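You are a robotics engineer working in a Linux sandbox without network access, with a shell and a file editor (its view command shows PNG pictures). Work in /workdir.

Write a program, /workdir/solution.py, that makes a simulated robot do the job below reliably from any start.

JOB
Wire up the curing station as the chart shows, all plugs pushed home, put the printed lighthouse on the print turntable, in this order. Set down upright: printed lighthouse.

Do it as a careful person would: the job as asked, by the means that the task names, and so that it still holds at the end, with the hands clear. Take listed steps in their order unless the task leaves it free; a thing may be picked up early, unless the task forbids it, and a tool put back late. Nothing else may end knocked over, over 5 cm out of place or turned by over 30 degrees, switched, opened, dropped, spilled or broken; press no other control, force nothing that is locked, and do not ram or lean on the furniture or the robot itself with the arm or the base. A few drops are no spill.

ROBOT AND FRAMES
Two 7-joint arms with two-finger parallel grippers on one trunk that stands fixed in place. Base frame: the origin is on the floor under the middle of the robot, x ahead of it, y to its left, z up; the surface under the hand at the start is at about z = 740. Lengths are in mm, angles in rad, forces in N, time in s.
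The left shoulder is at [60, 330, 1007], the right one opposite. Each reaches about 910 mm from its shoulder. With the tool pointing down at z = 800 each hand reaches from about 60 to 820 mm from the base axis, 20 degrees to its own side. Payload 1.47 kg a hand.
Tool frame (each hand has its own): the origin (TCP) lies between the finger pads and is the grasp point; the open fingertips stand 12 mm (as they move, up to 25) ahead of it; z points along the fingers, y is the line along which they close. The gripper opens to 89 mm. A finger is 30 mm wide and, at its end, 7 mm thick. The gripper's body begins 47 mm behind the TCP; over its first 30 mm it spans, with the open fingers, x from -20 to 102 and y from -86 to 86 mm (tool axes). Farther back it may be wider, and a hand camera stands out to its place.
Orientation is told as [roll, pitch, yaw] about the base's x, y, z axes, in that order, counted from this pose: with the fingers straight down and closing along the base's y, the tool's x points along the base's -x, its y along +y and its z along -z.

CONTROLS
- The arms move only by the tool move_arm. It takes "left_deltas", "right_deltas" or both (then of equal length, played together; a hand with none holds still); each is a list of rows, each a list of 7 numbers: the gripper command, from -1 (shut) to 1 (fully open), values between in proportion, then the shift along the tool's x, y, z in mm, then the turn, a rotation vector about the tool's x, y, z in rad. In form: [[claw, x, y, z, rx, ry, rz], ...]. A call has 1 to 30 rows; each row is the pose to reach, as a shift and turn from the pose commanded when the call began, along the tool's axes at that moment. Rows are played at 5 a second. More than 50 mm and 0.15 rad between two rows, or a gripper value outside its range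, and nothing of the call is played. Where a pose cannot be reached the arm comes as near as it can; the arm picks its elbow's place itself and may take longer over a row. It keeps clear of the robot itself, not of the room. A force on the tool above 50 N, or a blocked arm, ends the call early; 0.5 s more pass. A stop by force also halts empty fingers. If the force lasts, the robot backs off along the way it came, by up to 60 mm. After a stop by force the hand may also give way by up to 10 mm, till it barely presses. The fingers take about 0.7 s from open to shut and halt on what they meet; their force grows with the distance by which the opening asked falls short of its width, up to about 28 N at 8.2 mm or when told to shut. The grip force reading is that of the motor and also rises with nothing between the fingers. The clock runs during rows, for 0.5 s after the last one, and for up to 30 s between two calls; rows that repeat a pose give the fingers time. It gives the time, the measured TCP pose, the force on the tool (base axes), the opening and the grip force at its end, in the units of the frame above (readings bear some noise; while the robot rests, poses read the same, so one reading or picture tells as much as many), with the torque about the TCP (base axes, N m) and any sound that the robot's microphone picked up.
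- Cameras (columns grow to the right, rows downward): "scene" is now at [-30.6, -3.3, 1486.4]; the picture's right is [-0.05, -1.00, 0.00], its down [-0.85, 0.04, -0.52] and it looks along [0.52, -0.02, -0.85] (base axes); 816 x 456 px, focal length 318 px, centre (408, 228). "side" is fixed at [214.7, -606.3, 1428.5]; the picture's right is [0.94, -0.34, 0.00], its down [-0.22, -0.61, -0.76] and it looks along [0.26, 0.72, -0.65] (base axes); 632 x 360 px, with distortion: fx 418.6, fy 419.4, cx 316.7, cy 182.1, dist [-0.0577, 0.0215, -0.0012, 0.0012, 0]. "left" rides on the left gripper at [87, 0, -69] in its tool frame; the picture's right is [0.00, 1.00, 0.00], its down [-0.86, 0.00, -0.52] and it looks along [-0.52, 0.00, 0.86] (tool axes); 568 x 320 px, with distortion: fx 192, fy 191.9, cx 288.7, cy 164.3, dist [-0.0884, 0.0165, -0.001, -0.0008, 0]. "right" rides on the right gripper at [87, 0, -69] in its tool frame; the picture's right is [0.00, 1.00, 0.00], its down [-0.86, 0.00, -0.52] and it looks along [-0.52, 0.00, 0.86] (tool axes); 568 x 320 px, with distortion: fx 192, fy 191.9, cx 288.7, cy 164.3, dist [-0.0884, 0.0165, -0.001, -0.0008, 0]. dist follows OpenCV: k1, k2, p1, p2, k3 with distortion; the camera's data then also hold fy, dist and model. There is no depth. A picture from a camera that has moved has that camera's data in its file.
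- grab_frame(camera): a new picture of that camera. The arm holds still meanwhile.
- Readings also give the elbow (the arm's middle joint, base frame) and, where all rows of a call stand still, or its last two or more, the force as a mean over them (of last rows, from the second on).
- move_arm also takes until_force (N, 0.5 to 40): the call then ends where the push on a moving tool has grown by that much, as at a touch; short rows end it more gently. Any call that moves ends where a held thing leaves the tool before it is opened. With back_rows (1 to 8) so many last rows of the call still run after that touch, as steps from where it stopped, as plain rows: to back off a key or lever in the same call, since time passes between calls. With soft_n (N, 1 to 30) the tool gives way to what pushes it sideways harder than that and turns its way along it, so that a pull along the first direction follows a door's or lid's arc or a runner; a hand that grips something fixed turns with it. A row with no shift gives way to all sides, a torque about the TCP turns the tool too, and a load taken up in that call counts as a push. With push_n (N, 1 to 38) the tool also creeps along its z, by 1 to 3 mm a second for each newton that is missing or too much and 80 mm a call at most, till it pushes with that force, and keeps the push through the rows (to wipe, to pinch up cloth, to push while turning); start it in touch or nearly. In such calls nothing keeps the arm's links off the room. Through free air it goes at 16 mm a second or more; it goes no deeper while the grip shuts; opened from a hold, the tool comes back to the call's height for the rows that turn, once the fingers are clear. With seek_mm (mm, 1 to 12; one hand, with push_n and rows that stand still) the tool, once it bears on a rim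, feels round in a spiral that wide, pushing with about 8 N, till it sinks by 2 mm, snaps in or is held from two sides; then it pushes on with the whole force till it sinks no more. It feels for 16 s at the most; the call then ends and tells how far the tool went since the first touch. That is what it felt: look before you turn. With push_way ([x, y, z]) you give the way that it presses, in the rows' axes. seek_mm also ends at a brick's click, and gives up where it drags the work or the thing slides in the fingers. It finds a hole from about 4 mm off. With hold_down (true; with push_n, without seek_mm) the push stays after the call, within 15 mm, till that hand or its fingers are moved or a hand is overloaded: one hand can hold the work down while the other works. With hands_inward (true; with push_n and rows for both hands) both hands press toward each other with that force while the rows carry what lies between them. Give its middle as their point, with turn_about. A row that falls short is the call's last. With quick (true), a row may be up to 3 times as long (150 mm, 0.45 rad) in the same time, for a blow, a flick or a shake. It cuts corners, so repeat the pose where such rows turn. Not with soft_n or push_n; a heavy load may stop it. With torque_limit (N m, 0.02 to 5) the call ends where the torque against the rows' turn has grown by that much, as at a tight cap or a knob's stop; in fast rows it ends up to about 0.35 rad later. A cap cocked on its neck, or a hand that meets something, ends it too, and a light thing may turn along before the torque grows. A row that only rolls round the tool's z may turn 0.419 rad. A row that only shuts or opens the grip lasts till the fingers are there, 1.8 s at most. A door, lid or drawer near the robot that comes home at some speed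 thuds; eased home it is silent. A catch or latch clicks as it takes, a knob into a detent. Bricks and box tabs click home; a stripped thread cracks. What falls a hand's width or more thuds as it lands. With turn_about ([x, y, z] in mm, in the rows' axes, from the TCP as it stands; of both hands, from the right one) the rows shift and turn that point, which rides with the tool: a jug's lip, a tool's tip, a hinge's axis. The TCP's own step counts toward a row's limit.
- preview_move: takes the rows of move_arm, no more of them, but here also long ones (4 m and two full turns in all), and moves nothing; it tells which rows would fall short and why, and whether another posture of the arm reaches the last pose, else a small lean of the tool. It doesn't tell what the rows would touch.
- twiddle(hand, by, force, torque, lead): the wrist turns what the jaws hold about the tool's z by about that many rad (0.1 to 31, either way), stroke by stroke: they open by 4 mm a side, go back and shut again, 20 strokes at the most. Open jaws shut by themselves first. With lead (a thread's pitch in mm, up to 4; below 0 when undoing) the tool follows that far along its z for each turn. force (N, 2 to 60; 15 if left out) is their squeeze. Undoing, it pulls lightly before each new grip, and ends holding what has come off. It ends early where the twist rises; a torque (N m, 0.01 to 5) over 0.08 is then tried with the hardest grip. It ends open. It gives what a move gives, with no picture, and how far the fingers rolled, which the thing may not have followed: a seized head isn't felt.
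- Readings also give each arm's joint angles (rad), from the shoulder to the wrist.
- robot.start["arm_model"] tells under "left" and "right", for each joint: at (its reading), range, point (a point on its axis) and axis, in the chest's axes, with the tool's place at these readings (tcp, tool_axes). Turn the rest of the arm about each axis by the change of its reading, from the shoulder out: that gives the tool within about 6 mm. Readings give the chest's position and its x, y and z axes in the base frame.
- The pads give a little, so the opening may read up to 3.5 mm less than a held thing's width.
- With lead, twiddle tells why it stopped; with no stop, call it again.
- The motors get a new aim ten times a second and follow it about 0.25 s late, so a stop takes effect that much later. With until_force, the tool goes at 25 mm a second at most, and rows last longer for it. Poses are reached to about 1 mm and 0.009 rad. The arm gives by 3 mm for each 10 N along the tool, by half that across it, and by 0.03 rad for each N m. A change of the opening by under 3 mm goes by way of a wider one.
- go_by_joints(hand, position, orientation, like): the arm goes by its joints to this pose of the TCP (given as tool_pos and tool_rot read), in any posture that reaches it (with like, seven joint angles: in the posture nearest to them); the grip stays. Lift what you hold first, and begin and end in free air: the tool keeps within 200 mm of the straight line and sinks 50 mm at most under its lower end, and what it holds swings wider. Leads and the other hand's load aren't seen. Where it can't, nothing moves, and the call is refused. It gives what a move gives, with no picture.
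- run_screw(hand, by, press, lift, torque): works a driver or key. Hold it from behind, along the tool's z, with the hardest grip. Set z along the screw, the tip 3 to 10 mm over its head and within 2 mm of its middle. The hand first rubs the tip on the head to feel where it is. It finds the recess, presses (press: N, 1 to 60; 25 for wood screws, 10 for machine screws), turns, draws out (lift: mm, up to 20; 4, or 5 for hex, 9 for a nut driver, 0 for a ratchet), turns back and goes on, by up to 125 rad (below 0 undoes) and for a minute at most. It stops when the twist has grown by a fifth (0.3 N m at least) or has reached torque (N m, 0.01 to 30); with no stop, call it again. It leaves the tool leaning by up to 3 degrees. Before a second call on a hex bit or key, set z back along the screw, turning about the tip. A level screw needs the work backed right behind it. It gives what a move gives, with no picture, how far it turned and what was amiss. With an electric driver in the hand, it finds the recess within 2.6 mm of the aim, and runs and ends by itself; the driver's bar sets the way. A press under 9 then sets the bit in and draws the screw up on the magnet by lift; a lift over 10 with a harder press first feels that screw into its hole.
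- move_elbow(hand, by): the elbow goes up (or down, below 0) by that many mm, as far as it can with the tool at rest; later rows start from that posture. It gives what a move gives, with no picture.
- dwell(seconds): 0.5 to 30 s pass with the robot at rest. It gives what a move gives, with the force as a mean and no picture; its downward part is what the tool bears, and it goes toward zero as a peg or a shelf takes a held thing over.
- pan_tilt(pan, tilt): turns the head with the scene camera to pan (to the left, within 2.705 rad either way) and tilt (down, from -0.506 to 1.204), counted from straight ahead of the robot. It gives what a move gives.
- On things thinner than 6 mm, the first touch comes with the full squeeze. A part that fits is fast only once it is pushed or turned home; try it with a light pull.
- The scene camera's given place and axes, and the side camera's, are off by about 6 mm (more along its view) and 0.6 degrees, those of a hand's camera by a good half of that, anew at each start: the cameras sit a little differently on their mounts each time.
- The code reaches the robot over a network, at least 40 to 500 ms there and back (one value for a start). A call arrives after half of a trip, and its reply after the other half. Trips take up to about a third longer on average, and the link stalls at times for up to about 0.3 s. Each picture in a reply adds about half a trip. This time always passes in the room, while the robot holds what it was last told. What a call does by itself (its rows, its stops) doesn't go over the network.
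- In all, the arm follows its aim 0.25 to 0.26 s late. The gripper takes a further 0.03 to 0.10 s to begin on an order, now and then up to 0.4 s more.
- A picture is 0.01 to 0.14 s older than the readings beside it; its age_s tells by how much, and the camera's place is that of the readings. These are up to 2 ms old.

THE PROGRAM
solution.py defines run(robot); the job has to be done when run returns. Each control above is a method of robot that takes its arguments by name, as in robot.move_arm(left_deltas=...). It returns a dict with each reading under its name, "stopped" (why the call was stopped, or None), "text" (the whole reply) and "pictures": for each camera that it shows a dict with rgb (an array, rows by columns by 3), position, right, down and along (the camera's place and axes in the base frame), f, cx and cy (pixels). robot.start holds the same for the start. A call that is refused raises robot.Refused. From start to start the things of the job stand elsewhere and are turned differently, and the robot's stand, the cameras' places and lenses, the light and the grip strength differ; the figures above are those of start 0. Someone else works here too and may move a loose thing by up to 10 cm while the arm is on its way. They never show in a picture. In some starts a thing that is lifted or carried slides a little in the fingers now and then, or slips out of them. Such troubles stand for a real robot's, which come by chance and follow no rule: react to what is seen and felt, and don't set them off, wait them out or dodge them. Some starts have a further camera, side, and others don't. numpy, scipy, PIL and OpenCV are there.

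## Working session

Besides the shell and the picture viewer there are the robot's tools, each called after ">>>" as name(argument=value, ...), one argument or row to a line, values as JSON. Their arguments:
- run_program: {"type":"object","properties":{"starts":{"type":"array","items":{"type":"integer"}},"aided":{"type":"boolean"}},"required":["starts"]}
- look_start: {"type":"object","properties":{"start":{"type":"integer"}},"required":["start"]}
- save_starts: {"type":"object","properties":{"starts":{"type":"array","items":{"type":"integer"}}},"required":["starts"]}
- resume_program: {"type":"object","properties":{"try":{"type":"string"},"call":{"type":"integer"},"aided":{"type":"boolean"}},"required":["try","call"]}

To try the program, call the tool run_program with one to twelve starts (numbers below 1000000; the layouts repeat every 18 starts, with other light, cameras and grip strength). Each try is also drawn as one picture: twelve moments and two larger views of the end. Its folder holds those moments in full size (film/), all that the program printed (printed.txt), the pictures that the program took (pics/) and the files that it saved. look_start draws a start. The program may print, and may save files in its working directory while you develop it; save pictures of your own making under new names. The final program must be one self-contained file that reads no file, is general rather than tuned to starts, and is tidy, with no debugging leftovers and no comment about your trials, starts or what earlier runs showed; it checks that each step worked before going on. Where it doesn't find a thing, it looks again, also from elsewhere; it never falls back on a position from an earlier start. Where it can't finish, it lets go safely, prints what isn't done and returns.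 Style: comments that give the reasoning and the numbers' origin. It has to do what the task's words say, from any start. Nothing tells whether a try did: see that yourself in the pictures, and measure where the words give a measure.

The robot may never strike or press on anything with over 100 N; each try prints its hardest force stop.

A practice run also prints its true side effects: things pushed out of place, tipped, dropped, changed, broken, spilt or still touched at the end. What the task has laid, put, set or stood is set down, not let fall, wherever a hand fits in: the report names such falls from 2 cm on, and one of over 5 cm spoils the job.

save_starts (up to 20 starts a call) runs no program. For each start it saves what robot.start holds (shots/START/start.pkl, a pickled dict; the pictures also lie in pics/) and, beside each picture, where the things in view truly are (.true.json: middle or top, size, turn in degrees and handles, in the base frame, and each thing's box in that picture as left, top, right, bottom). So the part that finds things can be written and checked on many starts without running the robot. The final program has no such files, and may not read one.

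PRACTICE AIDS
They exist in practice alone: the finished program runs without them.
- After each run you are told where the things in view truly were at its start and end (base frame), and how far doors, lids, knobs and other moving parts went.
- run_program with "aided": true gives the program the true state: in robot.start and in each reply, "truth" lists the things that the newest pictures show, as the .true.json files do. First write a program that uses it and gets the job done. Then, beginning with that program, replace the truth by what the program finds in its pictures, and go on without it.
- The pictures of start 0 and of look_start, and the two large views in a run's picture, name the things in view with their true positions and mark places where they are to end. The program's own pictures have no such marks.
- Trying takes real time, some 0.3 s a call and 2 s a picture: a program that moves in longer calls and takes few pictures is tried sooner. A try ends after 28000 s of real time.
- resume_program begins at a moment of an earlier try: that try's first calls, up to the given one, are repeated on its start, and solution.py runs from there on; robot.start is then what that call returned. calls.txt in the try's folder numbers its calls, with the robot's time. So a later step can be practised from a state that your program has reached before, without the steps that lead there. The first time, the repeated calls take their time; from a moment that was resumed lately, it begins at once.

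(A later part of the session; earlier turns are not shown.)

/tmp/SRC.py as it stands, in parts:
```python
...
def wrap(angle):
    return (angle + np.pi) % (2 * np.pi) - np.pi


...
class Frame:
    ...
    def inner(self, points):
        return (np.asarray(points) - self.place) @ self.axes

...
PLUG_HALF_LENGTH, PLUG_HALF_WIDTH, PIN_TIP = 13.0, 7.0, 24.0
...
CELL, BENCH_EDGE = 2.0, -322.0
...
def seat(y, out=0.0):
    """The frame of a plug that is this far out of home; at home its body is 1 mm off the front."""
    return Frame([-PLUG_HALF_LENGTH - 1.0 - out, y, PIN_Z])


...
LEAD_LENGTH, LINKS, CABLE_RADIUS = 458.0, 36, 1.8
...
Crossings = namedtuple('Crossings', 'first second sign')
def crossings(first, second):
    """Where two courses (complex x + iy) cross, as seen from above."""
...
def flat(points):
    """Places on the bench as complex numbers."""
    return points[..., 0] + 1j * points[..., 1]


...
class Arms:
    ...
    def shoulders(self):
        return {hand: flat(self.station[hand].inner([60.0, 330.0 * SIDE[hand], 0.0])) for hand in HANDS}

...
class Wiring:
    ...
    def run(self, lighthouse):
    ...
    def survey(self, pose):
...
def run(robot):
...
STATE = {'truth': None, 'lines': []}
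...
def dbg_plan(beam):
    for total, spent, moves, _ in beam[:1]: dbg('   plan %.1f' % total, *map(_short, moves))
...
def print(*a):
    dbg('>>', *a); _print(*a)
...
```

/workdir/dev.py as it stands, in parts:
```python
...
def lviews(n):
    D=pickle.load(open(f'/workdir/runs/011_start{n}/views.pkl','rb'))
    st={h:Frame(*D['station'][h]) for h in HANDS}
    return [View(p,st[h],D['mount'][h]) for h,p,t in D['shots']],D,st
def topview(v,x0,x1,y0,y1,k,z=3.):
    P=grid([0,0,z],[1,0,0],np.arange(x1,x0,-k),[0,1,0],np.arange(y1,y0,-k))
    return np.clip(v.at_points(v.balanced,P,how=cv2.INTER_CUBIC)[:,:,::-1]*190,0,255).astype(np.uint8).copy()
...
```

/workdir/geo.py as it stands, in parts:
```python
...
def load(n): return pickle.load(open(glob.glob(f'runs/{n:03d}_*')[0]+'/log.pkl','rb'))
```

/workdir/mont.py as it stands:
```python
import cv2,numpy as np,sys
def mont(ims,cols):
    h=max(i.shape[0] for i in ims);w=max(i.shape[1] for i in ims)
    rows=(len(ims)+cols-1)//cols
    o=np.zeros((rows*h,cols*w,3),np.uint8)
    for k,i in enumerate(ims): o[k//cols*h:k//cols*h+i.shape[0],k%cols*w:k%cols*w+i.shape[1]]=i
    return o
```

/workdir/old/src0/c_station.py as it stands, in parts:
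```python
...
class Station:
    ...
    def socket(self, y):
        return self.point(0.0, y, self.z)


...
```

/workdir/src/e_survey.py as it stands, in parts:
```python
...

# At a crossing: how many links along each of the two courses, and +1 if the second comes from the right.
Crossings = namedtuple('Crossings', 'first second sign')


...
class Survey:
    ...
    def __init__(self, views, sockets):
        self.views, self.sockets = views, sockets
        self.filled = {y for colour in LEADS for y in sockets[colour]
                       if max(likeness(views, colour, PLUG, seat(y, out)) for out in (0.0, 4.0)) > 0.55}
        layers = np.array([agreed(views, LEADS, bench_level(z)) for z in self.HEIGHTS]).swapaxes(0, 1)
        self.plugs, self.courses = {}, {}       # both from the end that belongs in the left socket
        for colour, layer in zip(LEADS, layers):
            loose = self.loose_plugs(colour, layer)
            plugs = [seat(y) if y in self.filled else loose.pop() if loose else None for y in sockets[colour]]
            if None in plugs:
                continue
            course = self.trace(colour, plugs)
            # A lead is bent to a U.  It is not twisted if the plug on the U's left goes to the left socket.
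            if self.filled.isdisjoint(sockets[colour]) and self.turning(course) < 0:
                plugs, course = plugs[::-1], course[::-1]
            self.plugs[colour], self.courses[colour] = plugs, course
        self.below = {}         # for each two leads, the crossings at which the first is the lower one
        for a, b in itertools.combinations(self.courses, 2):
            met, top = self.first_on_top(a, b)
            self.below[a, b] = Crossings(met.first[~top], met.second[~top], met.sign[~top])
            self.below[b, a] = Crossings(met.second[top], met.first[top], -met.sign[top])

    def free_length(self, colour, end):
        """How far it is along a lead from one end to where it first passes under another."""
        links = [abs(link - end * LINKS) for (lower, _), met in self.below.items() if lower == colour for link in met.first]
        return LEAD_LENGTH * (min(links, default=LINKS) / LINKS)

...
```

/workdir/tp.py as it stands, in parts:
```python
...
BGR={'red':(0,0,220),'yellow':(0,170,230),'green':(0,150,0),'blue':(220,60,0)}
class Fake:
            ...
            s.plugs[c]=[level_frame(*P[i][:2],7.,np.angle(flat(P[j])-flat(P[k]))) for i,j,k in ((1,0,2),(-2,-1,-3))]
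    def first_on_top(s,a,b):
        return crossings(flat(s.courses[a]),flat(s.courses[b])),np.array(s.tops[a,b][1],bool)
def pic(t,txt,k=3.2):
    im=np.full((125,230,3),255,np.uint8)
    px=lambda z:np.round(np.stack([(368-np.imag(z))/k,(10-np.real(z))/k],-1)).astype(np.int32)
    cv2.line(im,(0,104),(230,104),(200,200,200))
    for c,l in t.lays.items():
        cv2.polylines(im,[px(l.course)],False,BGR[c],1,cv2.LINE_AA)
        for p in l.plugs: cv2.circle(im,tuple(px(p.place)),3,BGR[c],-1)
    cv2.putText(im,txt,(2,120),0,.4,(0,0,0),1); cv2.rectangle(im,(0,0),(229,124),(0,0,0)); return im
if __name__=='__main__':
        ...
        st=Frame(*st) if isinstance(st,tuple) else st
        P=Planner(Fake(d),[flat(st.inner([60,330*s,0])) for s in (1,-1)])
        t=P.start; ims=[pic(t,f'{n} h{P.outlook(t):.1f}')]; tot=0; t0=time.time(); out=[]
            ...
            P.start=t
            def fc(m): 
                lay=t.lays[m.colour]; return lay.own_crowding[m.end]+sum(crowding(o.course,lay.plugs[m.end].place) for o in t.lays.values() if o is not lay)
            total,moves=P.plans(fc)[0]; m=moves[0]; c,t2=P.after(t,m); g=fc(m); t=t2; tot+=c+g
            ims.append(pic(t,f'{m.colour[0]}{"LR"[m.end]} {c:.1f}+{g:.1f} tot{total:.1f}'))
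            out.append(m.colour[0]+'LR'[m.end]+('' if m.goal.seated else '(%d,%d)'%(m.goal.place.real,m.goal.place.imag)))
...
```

```bash
cd /workdir; cat > src/h_plan.py <<'EOF'
# ---------------------------------------------------------------- planning the order of moves
# A plug is always carried over the other leads.  So how often its lead passes under another one,
# counted with signs, stays as it is, while the count of the other under it follows from the new
# course.  Two leads are hooked into each other if neither count is 0.  Costs are counted in moves.
Plug = namedtuple('Plug', 'place yaw seated')       # the place is complex, as seen from above
# End 0 belongs in the left socket.  With a link, the plug is not taken but tugged by its cable there.
Move = namedtuple('Move', 'colour end goal link', defaults=[None])
# For each two leads: the first's count under the second, and its links from either end to the first such place.
Tangle = namedtuple('Tangle', 'lays under pins')
Meeting = namedtuple('Meeting', 'count pins crowding')

# The cable as an elastic rod, fitted to measured courses.  At rest it has two straight legs and turns
# by half a circle over its middle 9 links; two joints at each end lie within the plug.
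REST_TURN = np.pi * np.clip((np.arange(LINKS) - 13) / 9, 0, 1)
JOINTS = np.diff(np.eye(LINKS), axis=0)
STIFFNESS = JOINTS.T @ np.diag([50.0] * 2 + [1.0] * (LINKS - 5) + [50.0] * 2) @ JOINTS + np.diag([1e3] + [0] * (LINKS - 1))
LINKS_BEFORE = np.tri(LINKS + 1, LINKS, -1)
FRICTION = 4e-4             # on a link that lies on the bench, as against a joint's stiffness


def ramp(value, low, high):
    """0 at low and 1 at high, in proportion between them."""
    return min(max((value - low) / (high - low), 0.0), 1.0)


def crowding(course, place):
    """What a cable near a plug adds to the cost of taking it: the fingers need 20 mm, and courses are foretold to 20."""
    return 4.0 * ramp(np.abs(course - place).min(), 55.0, 12.0) ** 2


def strain(left, right):
    """The cost of two plugs of one lead lying crossed, or so far apart that one drags the other."""
    across = left - right
    return 3.0 * ramp(across.imag, 55.0, -60.0) + 10.0 * ramp(abs(across), 260.0, 400.0) ** 1.5


def pins_of(links):
    return (min(links), LINKS - max(links)) if len(links) else None


class Lay:
    """One lead, as seen or as foretold."""

    def __init__(self, plugs, course):
        self.plugs, self.course = plugs, course
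        self.loose = [end for end in (0, 1) if not plugs[end].seated]
        # A plug is also hard to take beside its own cable, or askew just before the boxes.
        self.awkward = [0.0 if plug.seated else crowding(part, plug.place)
                        + 3.0 * ramp(plug.place.real + 30.0 * abs(plug.yaw), -45.0, -15.0)
                        for plug, part in zip(plugs, (course[9:], course[:-9]))]


@functools.lru_cache(20000)
def foretold(old, end, goal, pinned):
    """How a lead lies once one plug is at its goal: it bends as little as friction and the other plug allow."""
    way, other = 1 - 2 * end, old.plugs[1 - end]
    was, nose = old.course[::way], goal.place + PLUG_HALF_LENGTH * np.exp(1j * goal.yaw)
    friction = FRICTION * pinned * (np.arange(LINKS + 1) > LINKS / 2)
    friction[-3:] += 1.0 if other.seated else 1.3 * FRICTION
    rest = headings = goal.yaw + np.pi + way * REST_TURN
    for _ in range(7):
        links = LEAD_LENGTH / LINKS * np.exp(1j * headings)
        slip, levers = nose + LINKS_BEFORE @ links - was, LINKS_BEFORE * 1j * links
        pulls = levers.conj().T * friction / np.hypot(np.abs(slip), 14.0)
        step = np.linalg.solve(STIFFNESS + (pulls @ levers).real, STIFFNESS @ (rest - headings) - (pulls @ slip).real)
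        headings = headings + step * min(1.0, 0.7 / (np.abs(step).max() + 1e-9))
    course = nose + LINKS_BEFORE @ (LEAD_LENGTH / LINKS * np.exp(1j * headings))
    return Lay((goal, other if other.seated else Plug(course[-2], wrap(headings[-1]), False))[::way], course[::way])


@functools.lru_cache(200000)
def meeting(first, second):
    """How two lays cross, where the first would pin the second, and how it crowds the second's loose plugs."""
    met = crossings(first.course, second.course)
    return Meeting(met.sign.sum(), pins_of(met.second),
                   sum(crowding(first.course, second.plugs[end].place) for end in second.loose))


class Planner:
    """Finds moves that unhook the leads and leave no plug buried, by looking a few moves ahead."""
    DEPTH, WIDTH = 4, 8
    HOOKED = 3.0
    SPOTS = [complex(x, y) for x in (-75, -120, -165, -210) for y in range(-300, 301, 30)]

    def __init__(self, survey, shoulders, shifts):
        self.survey, self.shoulders, self.shifts = survey, shoulders, shifts
        lays, self.goals = {}, {}
        for colour, course in survey.courses.items():
            sockets = survey.sockets[colour]
            lays[colour] = goal = Lay(tuple(Plug(flat(plug.place), plug.yaw, y in survey.filled)
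                                            for plug, y in zip(survey.plugs[colour], sockets)), flat(course))
            left, right = (Plug(flat(seat(y).place), 0.0, True) for y in sockets)
            straight = np.linspace(right.place + PLUG_HALF_LENGTH - LEAD_LENGTH, right.place + PLUG_HALF_LENGTH, LINKS + 1)
            self.goals[colour] = foretold(Lay((left, right), straight), 0, left, False)
        self.start = Tangle(lays, {pair: met.sign.sum() for pair, met in survey.below.items()},
                            {pair: pins_of(met.first) for pair, met in survey.below.items()})
        # Leads that end up hooked pull on their plugs, the more so the farther apart they belong.
        self.tension = {(a, b): 4.0 + np.abs(self.goals[a].course[:, None] - self.goals[b].course).min() / 15
                        for a, b in survey.below}

    def hooks(self, under):
        return self.HOOKED * sum(under[a, b] != 0 and under[b, a] != 0 for a, b in under) / 2

    def drag(self, lay, end, goal, pins, upper):
        """The cost of moving a plug whose cable lies under another lead: that is lifted, and pushed about if loose."""
        if pins is None:
            return 0.0
        way = abs(goal.place - lay.plugs[end].place)
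        return (1.5 if upper.loose else 1.0) * (0.3 + 1.7 * ramp(pins[end], 20.0, 3.0)) * (0.4 + way / 150)

    def chores(self, lay, colour):
        """The moves that a lead needs even with no other in its way."""
        (left, right), (left_goal, right_goal) = ([plug.place for plug in each.plugs] for each in (lay, self.goals[colour]))
        extra = min(strain(left_goal, right), strain(left, right_goal), 1.2) if len(lay.loose) == 2 else 0.0
        return len(lay.loose) + extra + sum(lay.awkward)

    def finishing_first(self, tangle, a, b):
        """What it costs these two leads if a is plugged in before b is touched."""
        first, second, goals = tangle.lays[a], tangle.lays[b], self.goals
        done = meeting(goals[a] if first.loose else first, second)
        under = tangle.under[a, b] - done.count
        hooked = under != 0 and under + meeting(goals[a], goals[b]).count != 0
        pins = done.pins if first.loose else tangle.pins[b, a]
        return (self.tension[a, b] * hooked + done.crowding + meeting(second, first).crowding
                + sum(self.drag(first, end, goals[a].plugs[end], tangle.pins[a, b], second) for end in first.loose)
                + sum(self.drag(second, end, goals[b].plugs[end], pins, goals[a]) for end in second.loose))

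    def outlook(self, tangle):
        """The cost of the rest, if the leads are plugged in one after the other in the best order."""
        costs = {pair: self.finishing_first(tangle, *pair) for pair in tangle.under}
        return (sum(self.chores(lay, colour) for colour, lay in tangle.lays.items()) + 2.0 * self.hooks(tangle.under)
                + min(sum(map(costs.get, itertools.combinations(order, 2))) for order in itertools.permutations(tangle.lays)))

    def after(self, tangle, move):
        """The cost of a move, but for that of the grasp, and the tangle that it leaves; or None."""
        a, end, goal = move[:3]
        old = tangle.lays[a]
        # An arm reaches about 725 mm from its shoulder.
        stretch = min(max(abs(old.plugs[end].place - at), abs(goal.place - at)) for at in self.shoulders.values())
        cost = 3.0 * ramp(stretch, 700.0, 800.0) + strain(*(goal.place, old.plugs[1 - end].place)[::1 - 2 * end])
        if cost > (8.0 if goal.seated or move.link else 0.8):
            return None
        new = foretold(old, end, goal, any(tangle.pins[a, b] for b in tangle.lays if b != a))
        # Things stand beside the leads' part of the bench, and what hangs over its edge cannot be seen.
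        cost += 1.0 + 3.0 * ramp(np.abs(new.course.imag).max(), 320.0, 360.0) + ramp(new.course.real.min(), -310.0, -600.0)
        # A plug that has been shifted about before has evidently gained less from it than was foretold.
        cost += 0.0 if goal.seated else 0.1 + 0.4 * self.shifts[a, end]
        under, pins = dict(tangle.under), dict(tangle.pins)
        for b, other in tangle.lays.items():
            if b == a:
                continue
            if move.link:       # the plug slides out from under what lies over the first of its cable
                below = self.survey.below[a, b]
                left = np.abs(below.first - end * LINKS) * LEAD_LENGTH / LINKS > abs(goal.place - old.plugs[end].place)
                under[a, b], pins[a, b] = below.sign[left].sum(), pins_of(below.first[left])
            else:
                cost += self.drag(old, end, goal, pins[a, b], other)
            cost += 0.0 if goal.seated else 0.4 * crowding(other.course, goal.place)
            met = meeting(new, other)
            under[b, a] = under[a, b] - met.count
            if under[a, b] == 0 and (met.pins is None or under[b, a] != 0):
                pins[a, b] = None
            elif pins[a, b] and met.pins:
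                pins[a, b] = meeting(other, new).pins
            pins[b, a] = (met.pins or pins[b, a]) if under[b, a] != 0 or pins[a, b] is None else None
        return cost + self.hooks(under), Tangle({**tangle.lays, a: new}, under, pins)

    def carries(self, tangle):
        """The moves to the sockets and to spots on the bench; there the legs are splayed as the cable wants."""
        for colour, lay in tangle.lays.items():
            for end in lay.loose:
                yield Move(colour, end, self.goals[colour].plugs[end])
                for spot in self.SPOTS:
                    splay = (1 - 2 * end) * 0.6 * ramp(abs((spot - lay.plugs[1 - end].place).imag), 65.0, 250.0)
                    if abs(spot - lay.plugs[end].place) > 30.0:
                        yield Move(colour, end, Plug(spot, splay, False))

    def tugs(self):
        """For a plug that cannot be got at: the moves that draw it back along its cable."""
        for colour, lay in self.start.lays.items():
            for end in lay.loose:
                place = lay.plugs[end].place
                for link, length in itertools.product(range(4, 18), (45.0, 80.0)):
                    hold = lay.course[abs(link - end * LINKS)]
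                    pull = length * (hold - place) / abs(hold - place)
                    if (hold + pull).real > BENCH_EDGE and hold.real > BENCH_EDGE + 20.0:
                        yield Move(colour, end, Plug(place + pull, np.angle(-pull), False), link)

    def grasp_cost(self, tangle, move):
        lay = tangle.lays[move.colour]
        return lay.awkward[move.end] + sum(crowding(other.course, lay.plugs[move.end].place)
                                           for other in tangle.lays.values() if other is not lay)

    def spot_instead(self, move):
        """Where on the bench to lay a plug that has not gone into its socket."""
        outcomes = [(other.goal, self.after(self.start, other)) for other in self.carries(self.start)
                    if other[:2] == move[:2] and not other.goal.seated]
        costs = {goal: after[0] + self.outlook(after[1]) + abs(goal.place - move.goal.place) / 200
                 for goal, after in outcomes if after}
        return min(costs, key=costs.get, default=Plug(move.goal.place - 90.0, 0.0, False))

    def plan(self, first_cost):
        """The best series of moves; first_cost tells what the grasp for a first move costs."""
        beam = [(0.0, 0.0, (), self.start)]
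        for depth in range(self.DEPTH):
            best = {}
            for total, spent, moves, tangle in beam:
                if not any(lay.loose for lay in tangle.lays.values()):
                    best[moves] = (total, spent, moves, tangle)
                for move in itertools.chain(self.carries(tangle), () if moves else self.tugs()):
                    outcome = self.after(tangle, move)
                    if outcome:
                        cost = spent + outcome[0] + (self.grasp_cost(tangle, move) if moves else first_cost(move))
                        plan = (cost + self.outlook(outcome[1]), cost, moves + (move,), outcome[1])
                        # Plans that differ only in their spots or their order would crowd out all others.
                        kind = (*sorted((*step[:2], step.goal.seated) for step in plan[2]), *outcome[1].under.values())
                        if plan[0] < best.get(kind, (np.inf,))[0]:
                            best[kind] = plan
            beam = sorted(best.values(), key=lambda plan: plan[0])[:self.WIDTH * (2 if depth == 0 else 1)]
        dbg_plan(beam)  #dbg
        return beam[0][2] if beam else ()


EOF
python3 - <<'EOF'
s=open('tp.py').read()
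s=s.replace("""    def first_on_top(s,a,b):
        return crossings(flat(s.courses[a]),flat(s.courses[b])),np.array(s.tops[a,b][1],bool)
""","""        s.below={}
        for a,b in itertools.combinations(s.courses,2):
            met,top=crossings(flat(s.courses[a]),flat(s.courses[b])),np.array(s.tops[a,b][1],bool)
            s.below[a, b] = Crossings(met.first[~top], met.second[~top], met.sign[~top])
            s.below[b, a] = Crossings(met.second[top], met.first[top], -met.sign[top])
""")
s=s.replace("P=Planner(Fake(d),[flat(st.inner([60,330*s,0])) for s in (1,-1)])","import collections; P=Planner(Fake(d),{s:flat(st.inner([60,330*s,0])) for s in (1,-1)},collections.Counter())")
a=s.index("            def fc(m)"); b=s.index("c,t2=P.after")
s=s[:a]+"            fc=lambda m: np.inf if m.link else P.grasp_cost(t,m)\n            moves=P.plan(fc); total=float(STATE['lines'][-1].split()[1]); m=moves[0]; P.shifts[m[:2]]+=not m.goal.seated; "+s[b:]
s=s.replace("""f'{m.colour[0]}{"LR"[m.end]} {c:.1f}+{g:.1f} tot{total:.1f}'""","""f'{m.colour[0]}{"LR"[m.end]} {c:.1f}+{g:.1f} t{total:.0f} '+' '.join(a[0]+b[0] for (a,b),u in t.under.items() if u)""")
open('tp.py','w').write(s)
EOF
python3 tp.py 0 1 7 11
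```

```text
0 17.1 hook 0.0 32.9s bR(-75,30) bL yR yL rL(-75,120) rR rL gL(-165,-60) bR gL gR
1 24.3 hook 0.0 48.4s yR(-75,-270) bR(-210,120) bL rL(-120,150) gL(-75,-30) yR(-120,-150) rR rL yL yR gR gL bR
7 21.3 hook 0.0 34.9s bR(-210,180) gL(-210,-90) gR rL bL rR yR yL gL bR
11 32.3 hook 0.0 36.9s yL rR(-210,-90) bR(-210,120) bL gR gL rL(-75,120) yR rR rL bR
```

View /workdir/v/s.png

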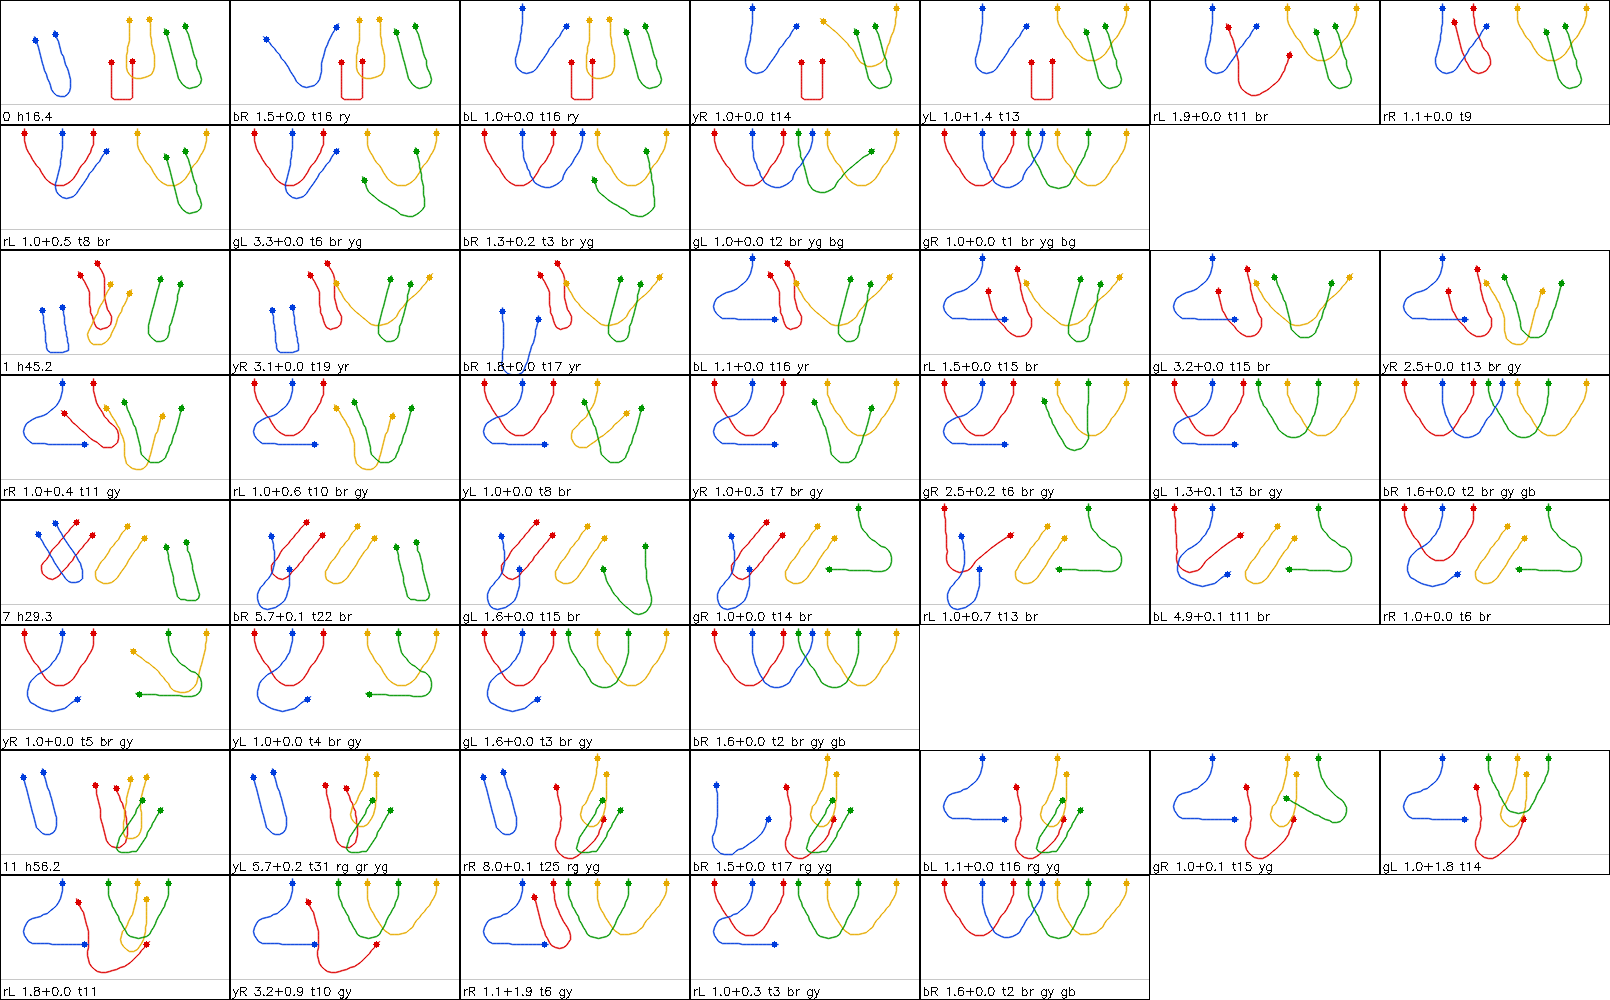

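```bash
cd /workdir; python3 - <<'EOF'
s=open('src/h_plan.py').read()
a=s.index("# A plug is always carried over"); b=s.index("# The cable as an elastic rod")
s=s[:a]+'''# A plug is always carried over the other leads, so what passes under another lead stays under it.
# Carrying such a plug anywhere would hook the two into each other.  Hence a lead that lies under an
# unfinished one is only swung about that place, or drawn out by its cable.  Costs are counted in moves.
Plug = namedtuple('Plug', 'place yaw seated')       # the place is complex, as seen from above
# End 0 belongs in the left socket.  The kind is 'carry', 'swing' or 'tug'; a tug holds the cable at the link.
Move = namedtuple('Move', 'colour end goal kind link', defaults=[0])
Tangle = namedtuple('Tangle', 'lays below')         # below: as in a survey

'''+s[b:]
s=s.replace('''def pins_of(links):
    return (min(links), LINKS - max(links)) if len(links) else None


''','')
a=s.index("@functools.lru_cache(200000)"); b=s.index("    def grasp_cost(")
s=s[:a]+'''@functools.lru_cache(20000)
def swung(old, end, link, angle):
    """How a lead lies once the leg at one end is swung about a link."""
    way, course = 1 - 2 * end, old.course.copy()
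    leg = course[::way][:link + 1]
    leg[:] = leg[-1] + (leg - leg[-1]) * np.exp(1j * angle)
    return Lay((Plug(leg[1], wrap(old.plugs[end].yaw + angle), False), old.plugs[1 - end])[::way], course)


@functools.lru_cache(200000)
def meeting(lower, upper):
    """The crossings of two lays, and how the second crowds the loose plugs of the first."""
    return crossings(lower.course, upper.course), sum(crowding(upper.course, lower.plugs[end].place) for end in lower.loose)


class Planner:
    """Finds moves that untangle the leads and leave no plug buried, by looking a few moves ahead."""
    DEPTH, WIDTH = 4, 10
    TANGLED = 5.0           # for each crossing that lies the wrong way round for the order of work
    SPOTS = [complex(x, y) for x in (-75, -120, -165, -210) for y in range(-300, 301, 30)]

    def __init__(self, survey, shoulders, shifts):
        self.shoulders, self.shifts = shoulders, shifts
        lays, self.goals = {}, {}
        for colour, course in survey.courses.items():
            sockets = survey.sockets[colour]
            lays[colour] = Lay(tuple(Plug(flat(plug.place), plug.yaw, y in survey.filled)
                                     for plug, y in zip(survey.plugs[colour], sockets)), flat(course))
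            left, right = (Plug(flat(seat(y).place), 0.0, True) for y in sockets)
            straight = right.place + PLUG_HALF_LENGTH + np.linspace(-LEAD_LENGTH, 0.0, LINKS + 1)
            self.goals[colour] = foretold(Lay((left, right), straight), 0, left, False)
        self.start = Tangle(lays, survey.below)
        # Leads that end up hooked pull on their plugs, the more so the farther apart they belong.
        self.tension = {(a, b): 5.0 + np.abs(self.goals[a].course[:, None] - self.goals[b].course).min() / 10
                        for a, b in survey.below}

    # ------------------------------------------------------------ what a tangle will cost
    @staticmethod
    def drag(lay, end, goal, below):
        """The cost of carrying a plug whose cable lies under a finished lead, and shifts that."""
        if not below.sign.size:
            return 0.0
        return (0.3 + 2.5 * ramp(free_links(below, end), 20.0, 3.0)) * (0.4 + abs(goal.place - lay.plugs[end].place) / 150)

    def finishing_under(self, lay, colour, upper, below):
        """What it costs a lead that it passes under a finished one.  Its signed count of such places must fit."""
        goal = self.goals[colour]
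        hooked = below.sign.sum() not in (0, meeting(goal, self.goals[upper])[0].sign.sum())
        return self.tension[colour, upper] * hooked + sum(self.drag(lay, end, goal.plugs[end], below) for end in lay.loose)

    def finishing_first(self, tangle, a, b):
        """What it costs these two leads if a is plugged in before b is touched."""
        first, second = tangle.lays[a], tangle.lays[b]
        if not first.loose:
            return meeting(second, first)[1] + self.finishing_under(second, b, a, tangle.below[b, a])
        if not second.loose:
            return np.inf
        below, crowded = meeting(second, self.goals[a])
        return (self.TANGLED * tangle.below[a, b].sign.size + meeting(first, second)[1]
                + crowded + self.finishing_under(second, b, a, below))

    def chores(self, lay, colour):
        """The moves that a lead needs even with no other in its way."""
        (left, right), (left_goal, right_goal) = ([plug.place for plug in each.plugs] for each in (lay, self.goals[colour]))
        extra = min(strain(left_goal, right), strain(left, right_goal), 1.2) if len(lay.loose) == 2 else 0.0
        return len(lay.loose) + extra + sum(lay.awkward)

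    def outlook(self, tangle):
        """The cost of the rest, if the leads are plugged in one after the other in the best order."""
        costs = {pair: self.finishing_first(tangle, *pair) for pair in tangle.below}
        return (sum(self.chores(lay, colour) for colour, lay in tangle.lays.items())
                + min(sum(map(costs.get, itertools.combinations(order, 2))) for order in itertools.permutations(tangle.lays)))

    # ------------------------------------------------------------ the moves
    def carries(self, tangle, colour, end):
        """To the socket, or to a spot on the bench with the legs splayed as the cable wants them."""
        lay = tangle.lays[colour]
        pinned = any(met.sign.size for (lower, _), met in tangle.below.items() if lower == colour)
        other = lay.plugs[1 - end].place
        spots = [Plug(spot, (1 - 2 * end) * 0.6 * ramp(abs((spot - other).imag), 65.0, 250.0), False)
                 for spot in self.SPOTS if abs(spot - lay.plugs[end].place) > 30.0]
        for goal in [self.goals[colour].plugs[end]] + spots:
            if strain(*(goal.place, other)[::1 - 2 * end]) < (8.0 if goal.seated else 0.8):
                yield Move(colour, end, goal, 'carry'), foretold(lay, end, goal, pinned)

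    def swings(self, tangle, colour, end):
        link = int(min([16.5] + [free_links(met, end) - 0.3 for (lower, _), met in tangle.below.items() if lower == colour]))
        for angle in np.arange(-1.2, 1.3, 0.15) if link >= 6 else ():
            new = swung(tangle.lays[colour], end, link, angle)
            goal = new.plugs[end]
            if abs(angle) * link > 3.0 and -260.0 < goal.place.real < -45.0 and abs(goal.yaw) < 1.4:
                yield Move(colour, end, goal, 'swing', link), new

    def tugs(self, tangle, colour, end):
        lay = tangle.lays[colour]
        for link, length in itertools.product(range(4, 18), (45.0, 80.0)):
            place, hold = lay.plugs[end].place, lay.course[abs(link - end * LINKS)]
            pull = length * (hold - place) / abs(hold - place)
            if min(hold.real - 20.0, (hold + pull).real) > BENCH_EDGE:
                goal = Plug(place + pull, np.angle(-pull), False)
                yield Move(colour, end, goal, 'tug', link), foretold(lay, end, goal, True)

    def options(self, tangle, with_tugs=False):
        for colour, lay in tangle.lays.items():
            tangled = any(met.sign.size and tangle.lays[upper].loose
                          for (lower, upper), met in tangle.below.items() if lower == colour)
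            for end, kind in itertools.product(lay.loose, [self.swings if tangled else self.carries] + [self.tugs] * with_tugs):
                for move, new in kind(tangle, colour, end):
                    yield (move, *self.after(tangle, move, new))

    def after(self, tangle, move, new):
        """The cost of a move, but for that of the grasp, and the tangle that it leaves."""
        a, end, goal = move[:3]
        old, below = tangle.lays[a], dict(tangle.below)
        start = old.plugs[end].place
        # An arm reaches about 725 mm from its shoulder.
        stretch = min(max(abs(start - at), abs(goal.place - at)) for at in self.shoulders.values())
        cost = 1.0 + 3.0 * ramp(stretch, 700.0, 800.0) + strain(*(goal.place, old.plugs[1 - end].place)[::1 - 2 * end])
        # Things stand beside the leads' part of the bench, and what hangs over its edge cannot be seen.
        cost += 3.0 * ramp(np.abs(new.course.imag).max(), 320.0, 360.0) + ramp(new.course.real.min(), -310.0, -600.0)
        # A plug that has been shifted about before has evidently gained less from it than was foretold.
        cost += 0.0 if goal.seated else 0.1 + 0.4 * self.shifts[a, end]
        for b, other in tangle.lays.items():
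            if b == a:
                continue
            cost += 0.0 if goal.seated else 0.4 * crowding(other.course, goal.place)
            met, under, over = meeting(other, new)[0], below[a, b], below[b, a]
            if move.kind == 'swing':
                below[b, a] = Crossings(*np.hstack([met.where(np.abs(met.second - end * LINKS) < move.link),
                                                    over.where(np.abs(over.second - end * LINKS) >= move.link)]))
                cost += 1.5 * ramp(free_links(under, end), 12.0, 4.0)
            elif move.kind == 'tug':
                drawn = abs(goal.place - start) * LINKS / LEAD_LENGTH - 1.0
                below[a, b] = under.where(np.abs(under.first - end * LINKS) > drawn)
                below[b, a] = over.where(np.abs(over.second - end * LINKS) > drawn) if under.sign.size else met
            else:
                # Under a finished lead, it had better not cross back over it on the way to the bench.
                cost += self.drag(old, end, goal, under) + 4.0 * (under.sign.sum() not in (0, -met.sign.sum()))
                below[a, b] = under if under.sign.sum() or met.sign.size > 1 else under.where(under.sign == 0)
                below[b, a] = met.where(met.sign == 0) if below[a, b].sign.size else met
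        return cost, Tangle({**tangle.lays, a: new}, below)

'''+s[b:]
a=s.index("        outcomes = [(other.goal"); b=s.index("        return min(costs, key=costs.get")
s=s[:a]+'''        outcomes = {other.goal: self.after(self.start, other, new) for other, new in self.carries(self.start, *move[:2])}
        costs = {goal: cost + self.outlook(after) + abs(goal.place - move.goal.place) / 200
                 for goal, (cost, after) in outcomes.items() if not goal.seated}
'''+s[b:]
a=s.index("                for move in itertools.chain("); b=s.index("            beam = sorted(best.values()")
s=s[:a]+'''                for move, cost, after in self.options(tangle, with_tugs=not moves):
                    cost += spent + (self.grasp_cost(tangle, move) if moves else first_cost(move))
                    plan = (cost + self.outlook(after), cost, moves + (move,), after)
                    # Plans that differ only in their spots or their order would crowd out all others.
                    kind = (*sorted((*step[:2], step.goal.seated) for step in plan[2]),
                            *(met.sign.size for met in after.below.values()))
                    if plan[0] < best.get(kind, (np.inf,))[0]:
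                        best[kind] = plan
'''+s[b:]
s=s.replace("[:self.WIDTH * (2 if depth == 0 else 1)]","[:self.WIDTH * (1 if depth else 2)]")
open('src/h_plan.py','w').write(s)

s=open('src/e_survey.py').read()
s=s.replace('''# At a crossing: how many links along each of the two courses, and +1 if the second comes from the right.
Crossings = namedtuple('Crossings', 'first second sign')
''','''
class Crossings(namedtuple('Crossings', 'first second sign')):
    """For each crossing: how many links along the two courses it is, and +1 if the second comes from the right."""

    def where(self, chosen):
        return Crossings(*(column[chosen] for column in self))


def free_links(below, end):
    """How many links it is from one end of a lead to the first of these crossings."""
    return np.abs(below.first - end * LINKS).min(initial=LINKS)
''')
s=s.replace("""            self.below[a, b] = Crossings(met.first[~top], met.second[~top], met.sign[~top])
            self.below[b, a] = Crossings(met.second[top], met.first[top], -met.sign[top])
""","""            self.below[a, b], self.below[b, a] = met.where(~top), Crossings(met.second, met.first, -met.sign).where(top)
""")
s=s.replace("""        links = [abs(link - end * LINKS) for (lower, _), met in self.below.items() if lower == colour for link in met.first]
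""","""        links = [free_links(met, end) for (lower, _), met in self.below.items() if lower == colour]
""")
open('src/e_survey.py','w').write(s)
s=open('tp.py').read()
s=s.replace("np.inf if m.link else","np.inf if m.kind=='tug' else").replace("c,t2=P.after(t,m)","c,t2=[o[1:] for o in P.options(t) if o[0]==m][0]")
s=s.replace("""' '.join(a[0]+b[0] for (a,b),u in t.under.items() if u)""","""' '.join(a[0]+b[0]+str(u.sign.size) for (a,b),u in t.below.items() if u.sign.size)""")
s=s.replace("    cv2.putText(im,txt","""    for (a,b),m in t.below.items():
        for l in m.first: cv2.circle(im,tuple(px(t.lays[a].course[int(round(l))])),3,BGR[b],1)
    cv2.putText(im,txt""")
open('tp.py','w').write(s)
EOF
python3 tp.py 0 1 7 11
```

```text
0 14.8 hook 0.0 49.5s yR(-120,-300) yL(-210,-150) bR(-75,0) bL rL(-210,210) bR rR rL gL gR yL yR
1 24.7 hook 0.0 46.7s bR(-210,120) gL(-165,-90) gR(-210,-270) yL(-88,64) bL rL(-75,300) yR(-210,-180) yL rL(-120,150) yR gR rR gL rL bR
7 19.4 hook 0.0 35.1s gL(-210,-90) gR bL(-213,321) rR(-61,260) yR bR(-210,60) rR rL yL gL bL bR
11 28.7 hook 13.4 30.8s bR(-210,120) gR(-239,-191) bL rL(-139,141) yR(-191,-246) yL(-142,-153) rR(-138,41) yL(-82,-49) yR(-123,-198) rR(-172,61) yL(-108,67) gL(-139,-50) gR(-159,-100) yR(-82,-104) yR(-123,-198)
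```

View /workdir/v/s.png

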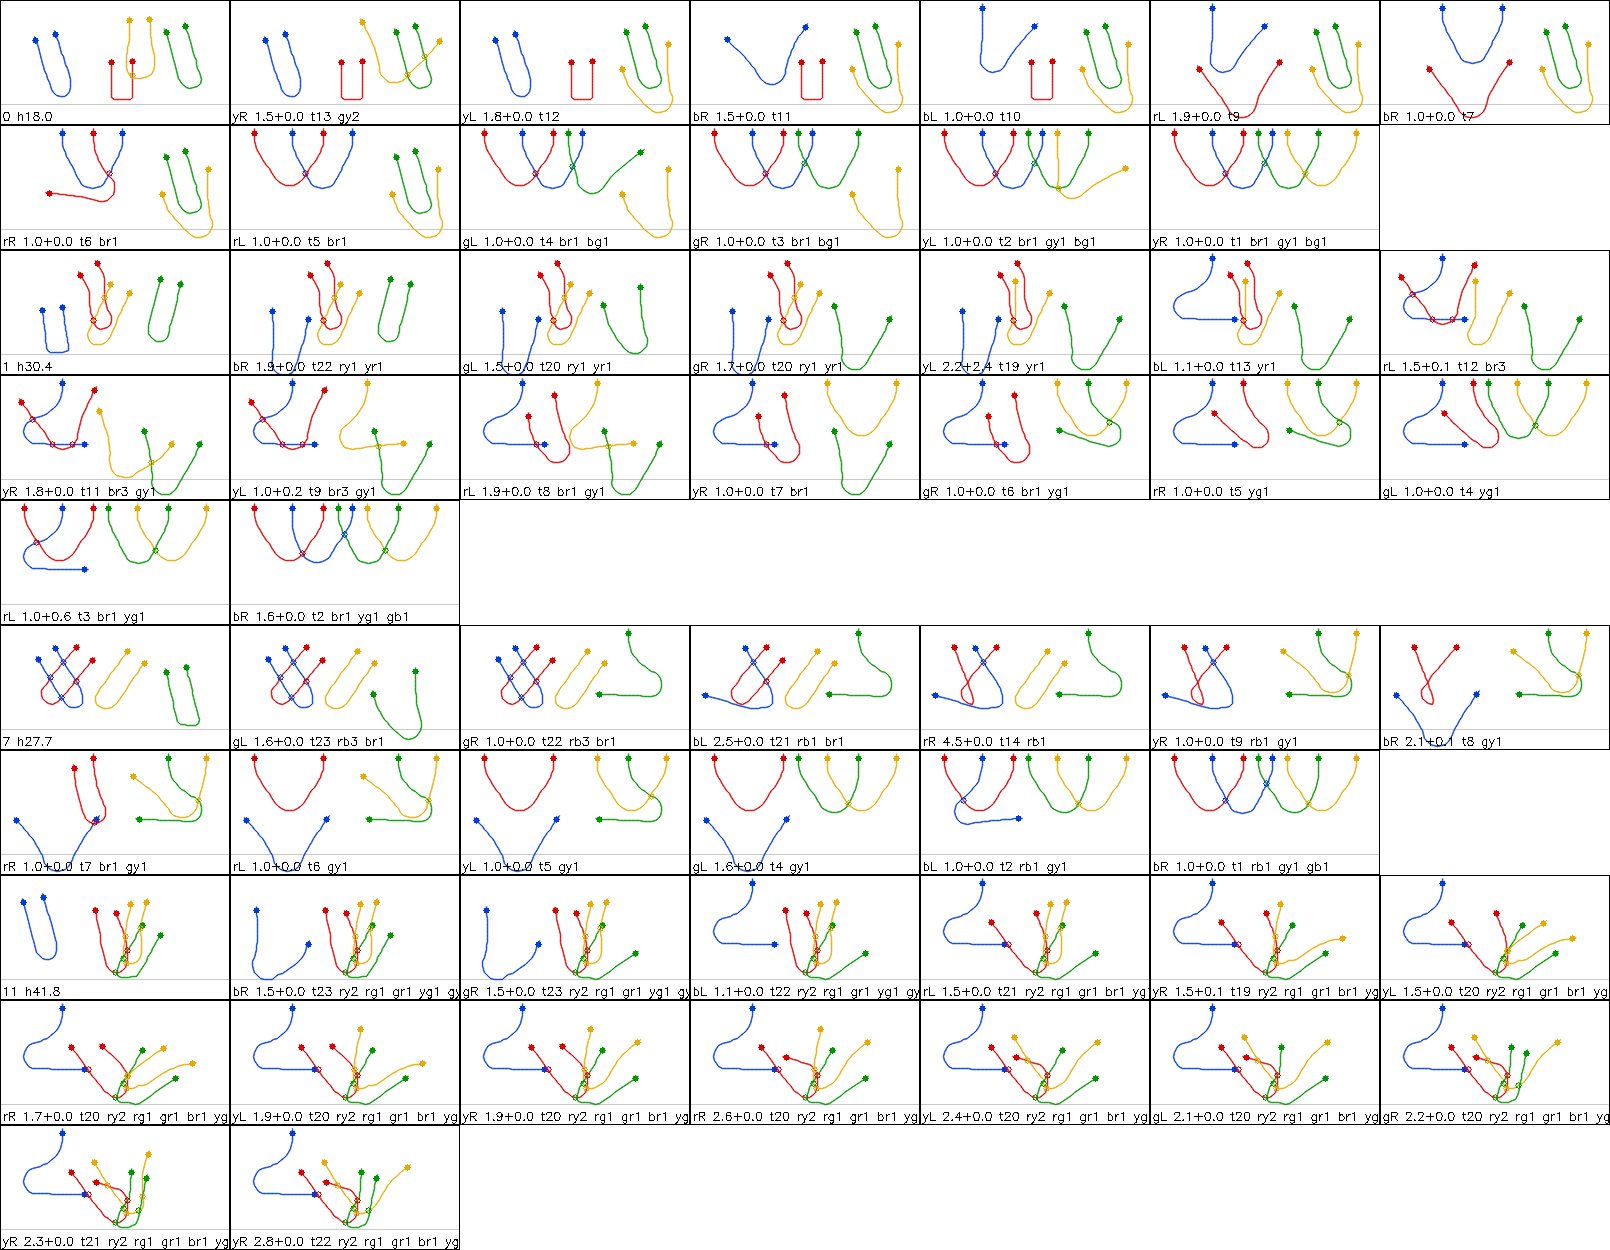

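```bash
cd /workdir; python3 - <<'EOF'
from dev import *
V,D,st=lviews(11)
ims=[topview(v,-335,-40,-170,100,.45,3.) for v in V[:2]]
print(len(V),[v.camera.place for v in V])
ims+=[topview(v,-335,-40,-170,100,.45,3.) for v in V[2:]][:1]
cv2.imwrite('v/s.png',mont(ims,3))
A=pickle.load(open('runs/013_start11/surveys.pkl','rb'))
for k in (0,1,2,3): print({a[0]+b[0]:[(round(float(x),1),round(float(y),1),int(s)) for x,y,s in zip(*m)] for (a,b),m in A[k]['below'].items() if len(m[0])})
EOF
```

```text
6 [array([-260.55,  118.87,  250.41]), array([-263.65, -117.03,  246.47]), array([-258.97,  169.98,  173.31]), array([-255.81,  -57.23,  168.36]), array([-256.53,   48.95,  173.51]), array([-257.93, -168.12,  166.88])]
{'ry': [(22.3, 16.3, -1), (28.5, 9.8, 1)], 'rg': [(18.5, 14.5, -1)], 'gr': [(8.4, 25.3, -1)], 'yg': [(14.5, 10.2, -1)], 'gy': [(1.7, 28.4, -1)]}
{'ry': [(22.4, 16.2, -1), (28.4, 9.8, 1)], 'rg': [(18.5, 14.5, -1)], 'gr': [(8.4, 25.2, -1)], 'yg': [(14.5, 10.1, -1)], 'gy': [(1.7, 28.4, -1)]}
{'ry': [(22.4, 16.2, -1), (28.5, 9.8, 1)], 'rg': [(18.4, 14.7, -1)], 'gr': [(8.5, 25.3, -1)], 'yg': [(14.5, 10.2, -1)], 'gy': [(1.7, 28.4, -1)]}
{'ry': [(21.7, 16.8, -1), (28.8, 9.5, 1)], 'rg': [(17.8, 14.6, -1)], 'gr': [(8.4, 25.3, -1)], 'yg': [(14.6, 10.2, -1)], 'gy': [(26.0, 20.2, -1)]}
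```

View /workdir/v/s.png

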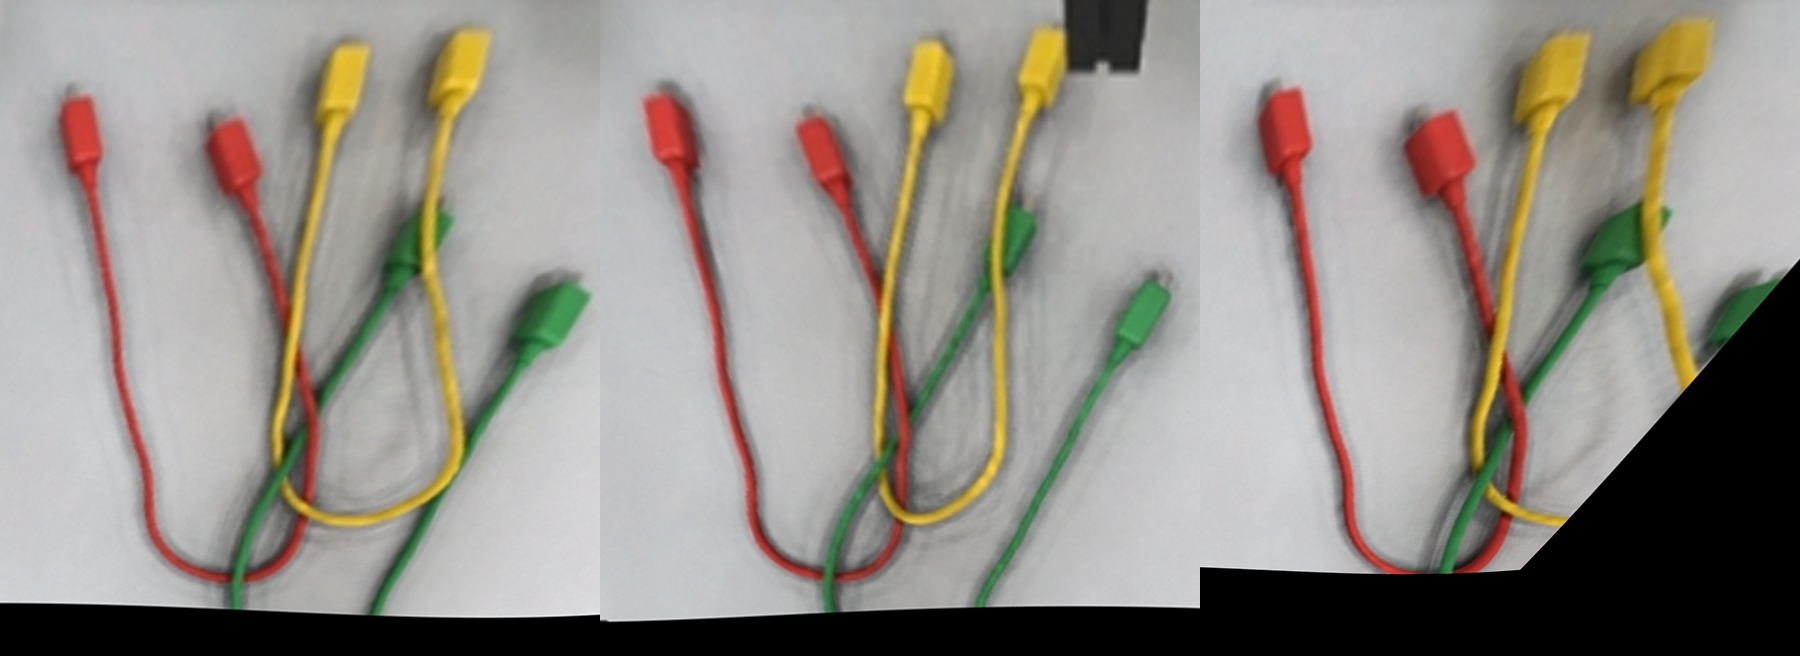

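```bash
cd /workdir; python3 - <<'EOF'
s=open('src/h_plan.py').read()
s=s.replace("TANGLED = 5.0  ","TANGLED = 14.0 ")
s=s.replace("""                    plan = (cost + self.outlook(after), cost, moves + (move,), after)
""","""                    rest = self.outlook(after)
                    cost += 0.05 * rest         # the worst is not to be put off
                    plan = (cost + rest, cost, moves + (move,), after)
""")
open('src/h_plan.py','w').write(s)
EOF
(python3 tp.py 11 12 17; cp v/s.png v/a.png) ; python3 -c "
import cProfile,pstats,sys,runpy
sys.argv=['tp.py','5']
cProfile.run('runpy.run_path(\"tp.py\",run_name=\"__main__\")','/tmp/p'); pstats.Stats('/tmp/p').sort_stats('tottime').print_stats(8)" | tail -16 | cut -c1-150
```

```text
11 37.2 hook 5.8 44.9s bR(-210,120) gR(-239,-191) bL rL(-139,141) yR(-191,-246) rR(-152,35) yR(-123,-198) rL(-111,91) rL(-139,141) yL(-124,86) rR(-143,-93) gL(-120,-150) rR(-152,35) gR gL
12 20.8 hook 0.0 47.9s yL(-85,43) gR(-120,-300) gL(-210,-120) rL(-75,120) rR bL(-229,219) rL yL yR gR bL gL bR
17 26.1 hook 0.0 47.3s bR(-210,210) yL(-64,59) rR(-210,60) yR(-210,-120) gL gR yL yR rR bR(-210,120) bL rL bR
         31728702 function calls (31515375 primitive calls) in 66.860 seconds

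   Ordered by: internal time
   List reduced from 2538 to 8 due to restriction <8>

   ncalls  tottime  percall  cumtime  percall filename:lineno(function)
   109861    9.633    0.000   14.643    0.000 /tmp/SRC.py:538(crossings)
  2416223    6.950    0.000    6.950    0.000 {method 'reduce' of 'numpy.ufunc' objects}
     6883    5.959    0.001   10.044    0.001 /tmp/SRC.py:987(foretold)
2124433/1929161    3.395    0.000   14.972    0.000 {built-in method builtins.sum}
    50374    3.359    0.000   17.663    0.000 /tmp/SRC.py:1115(after)
   479919    2.646    0.000    5.832    0.000 /tmp/SRC.py:964(crowding)
   551185    2.257    0.000   12.046    0.000 /tmp/SRC.py:1049(finishing_under)
```

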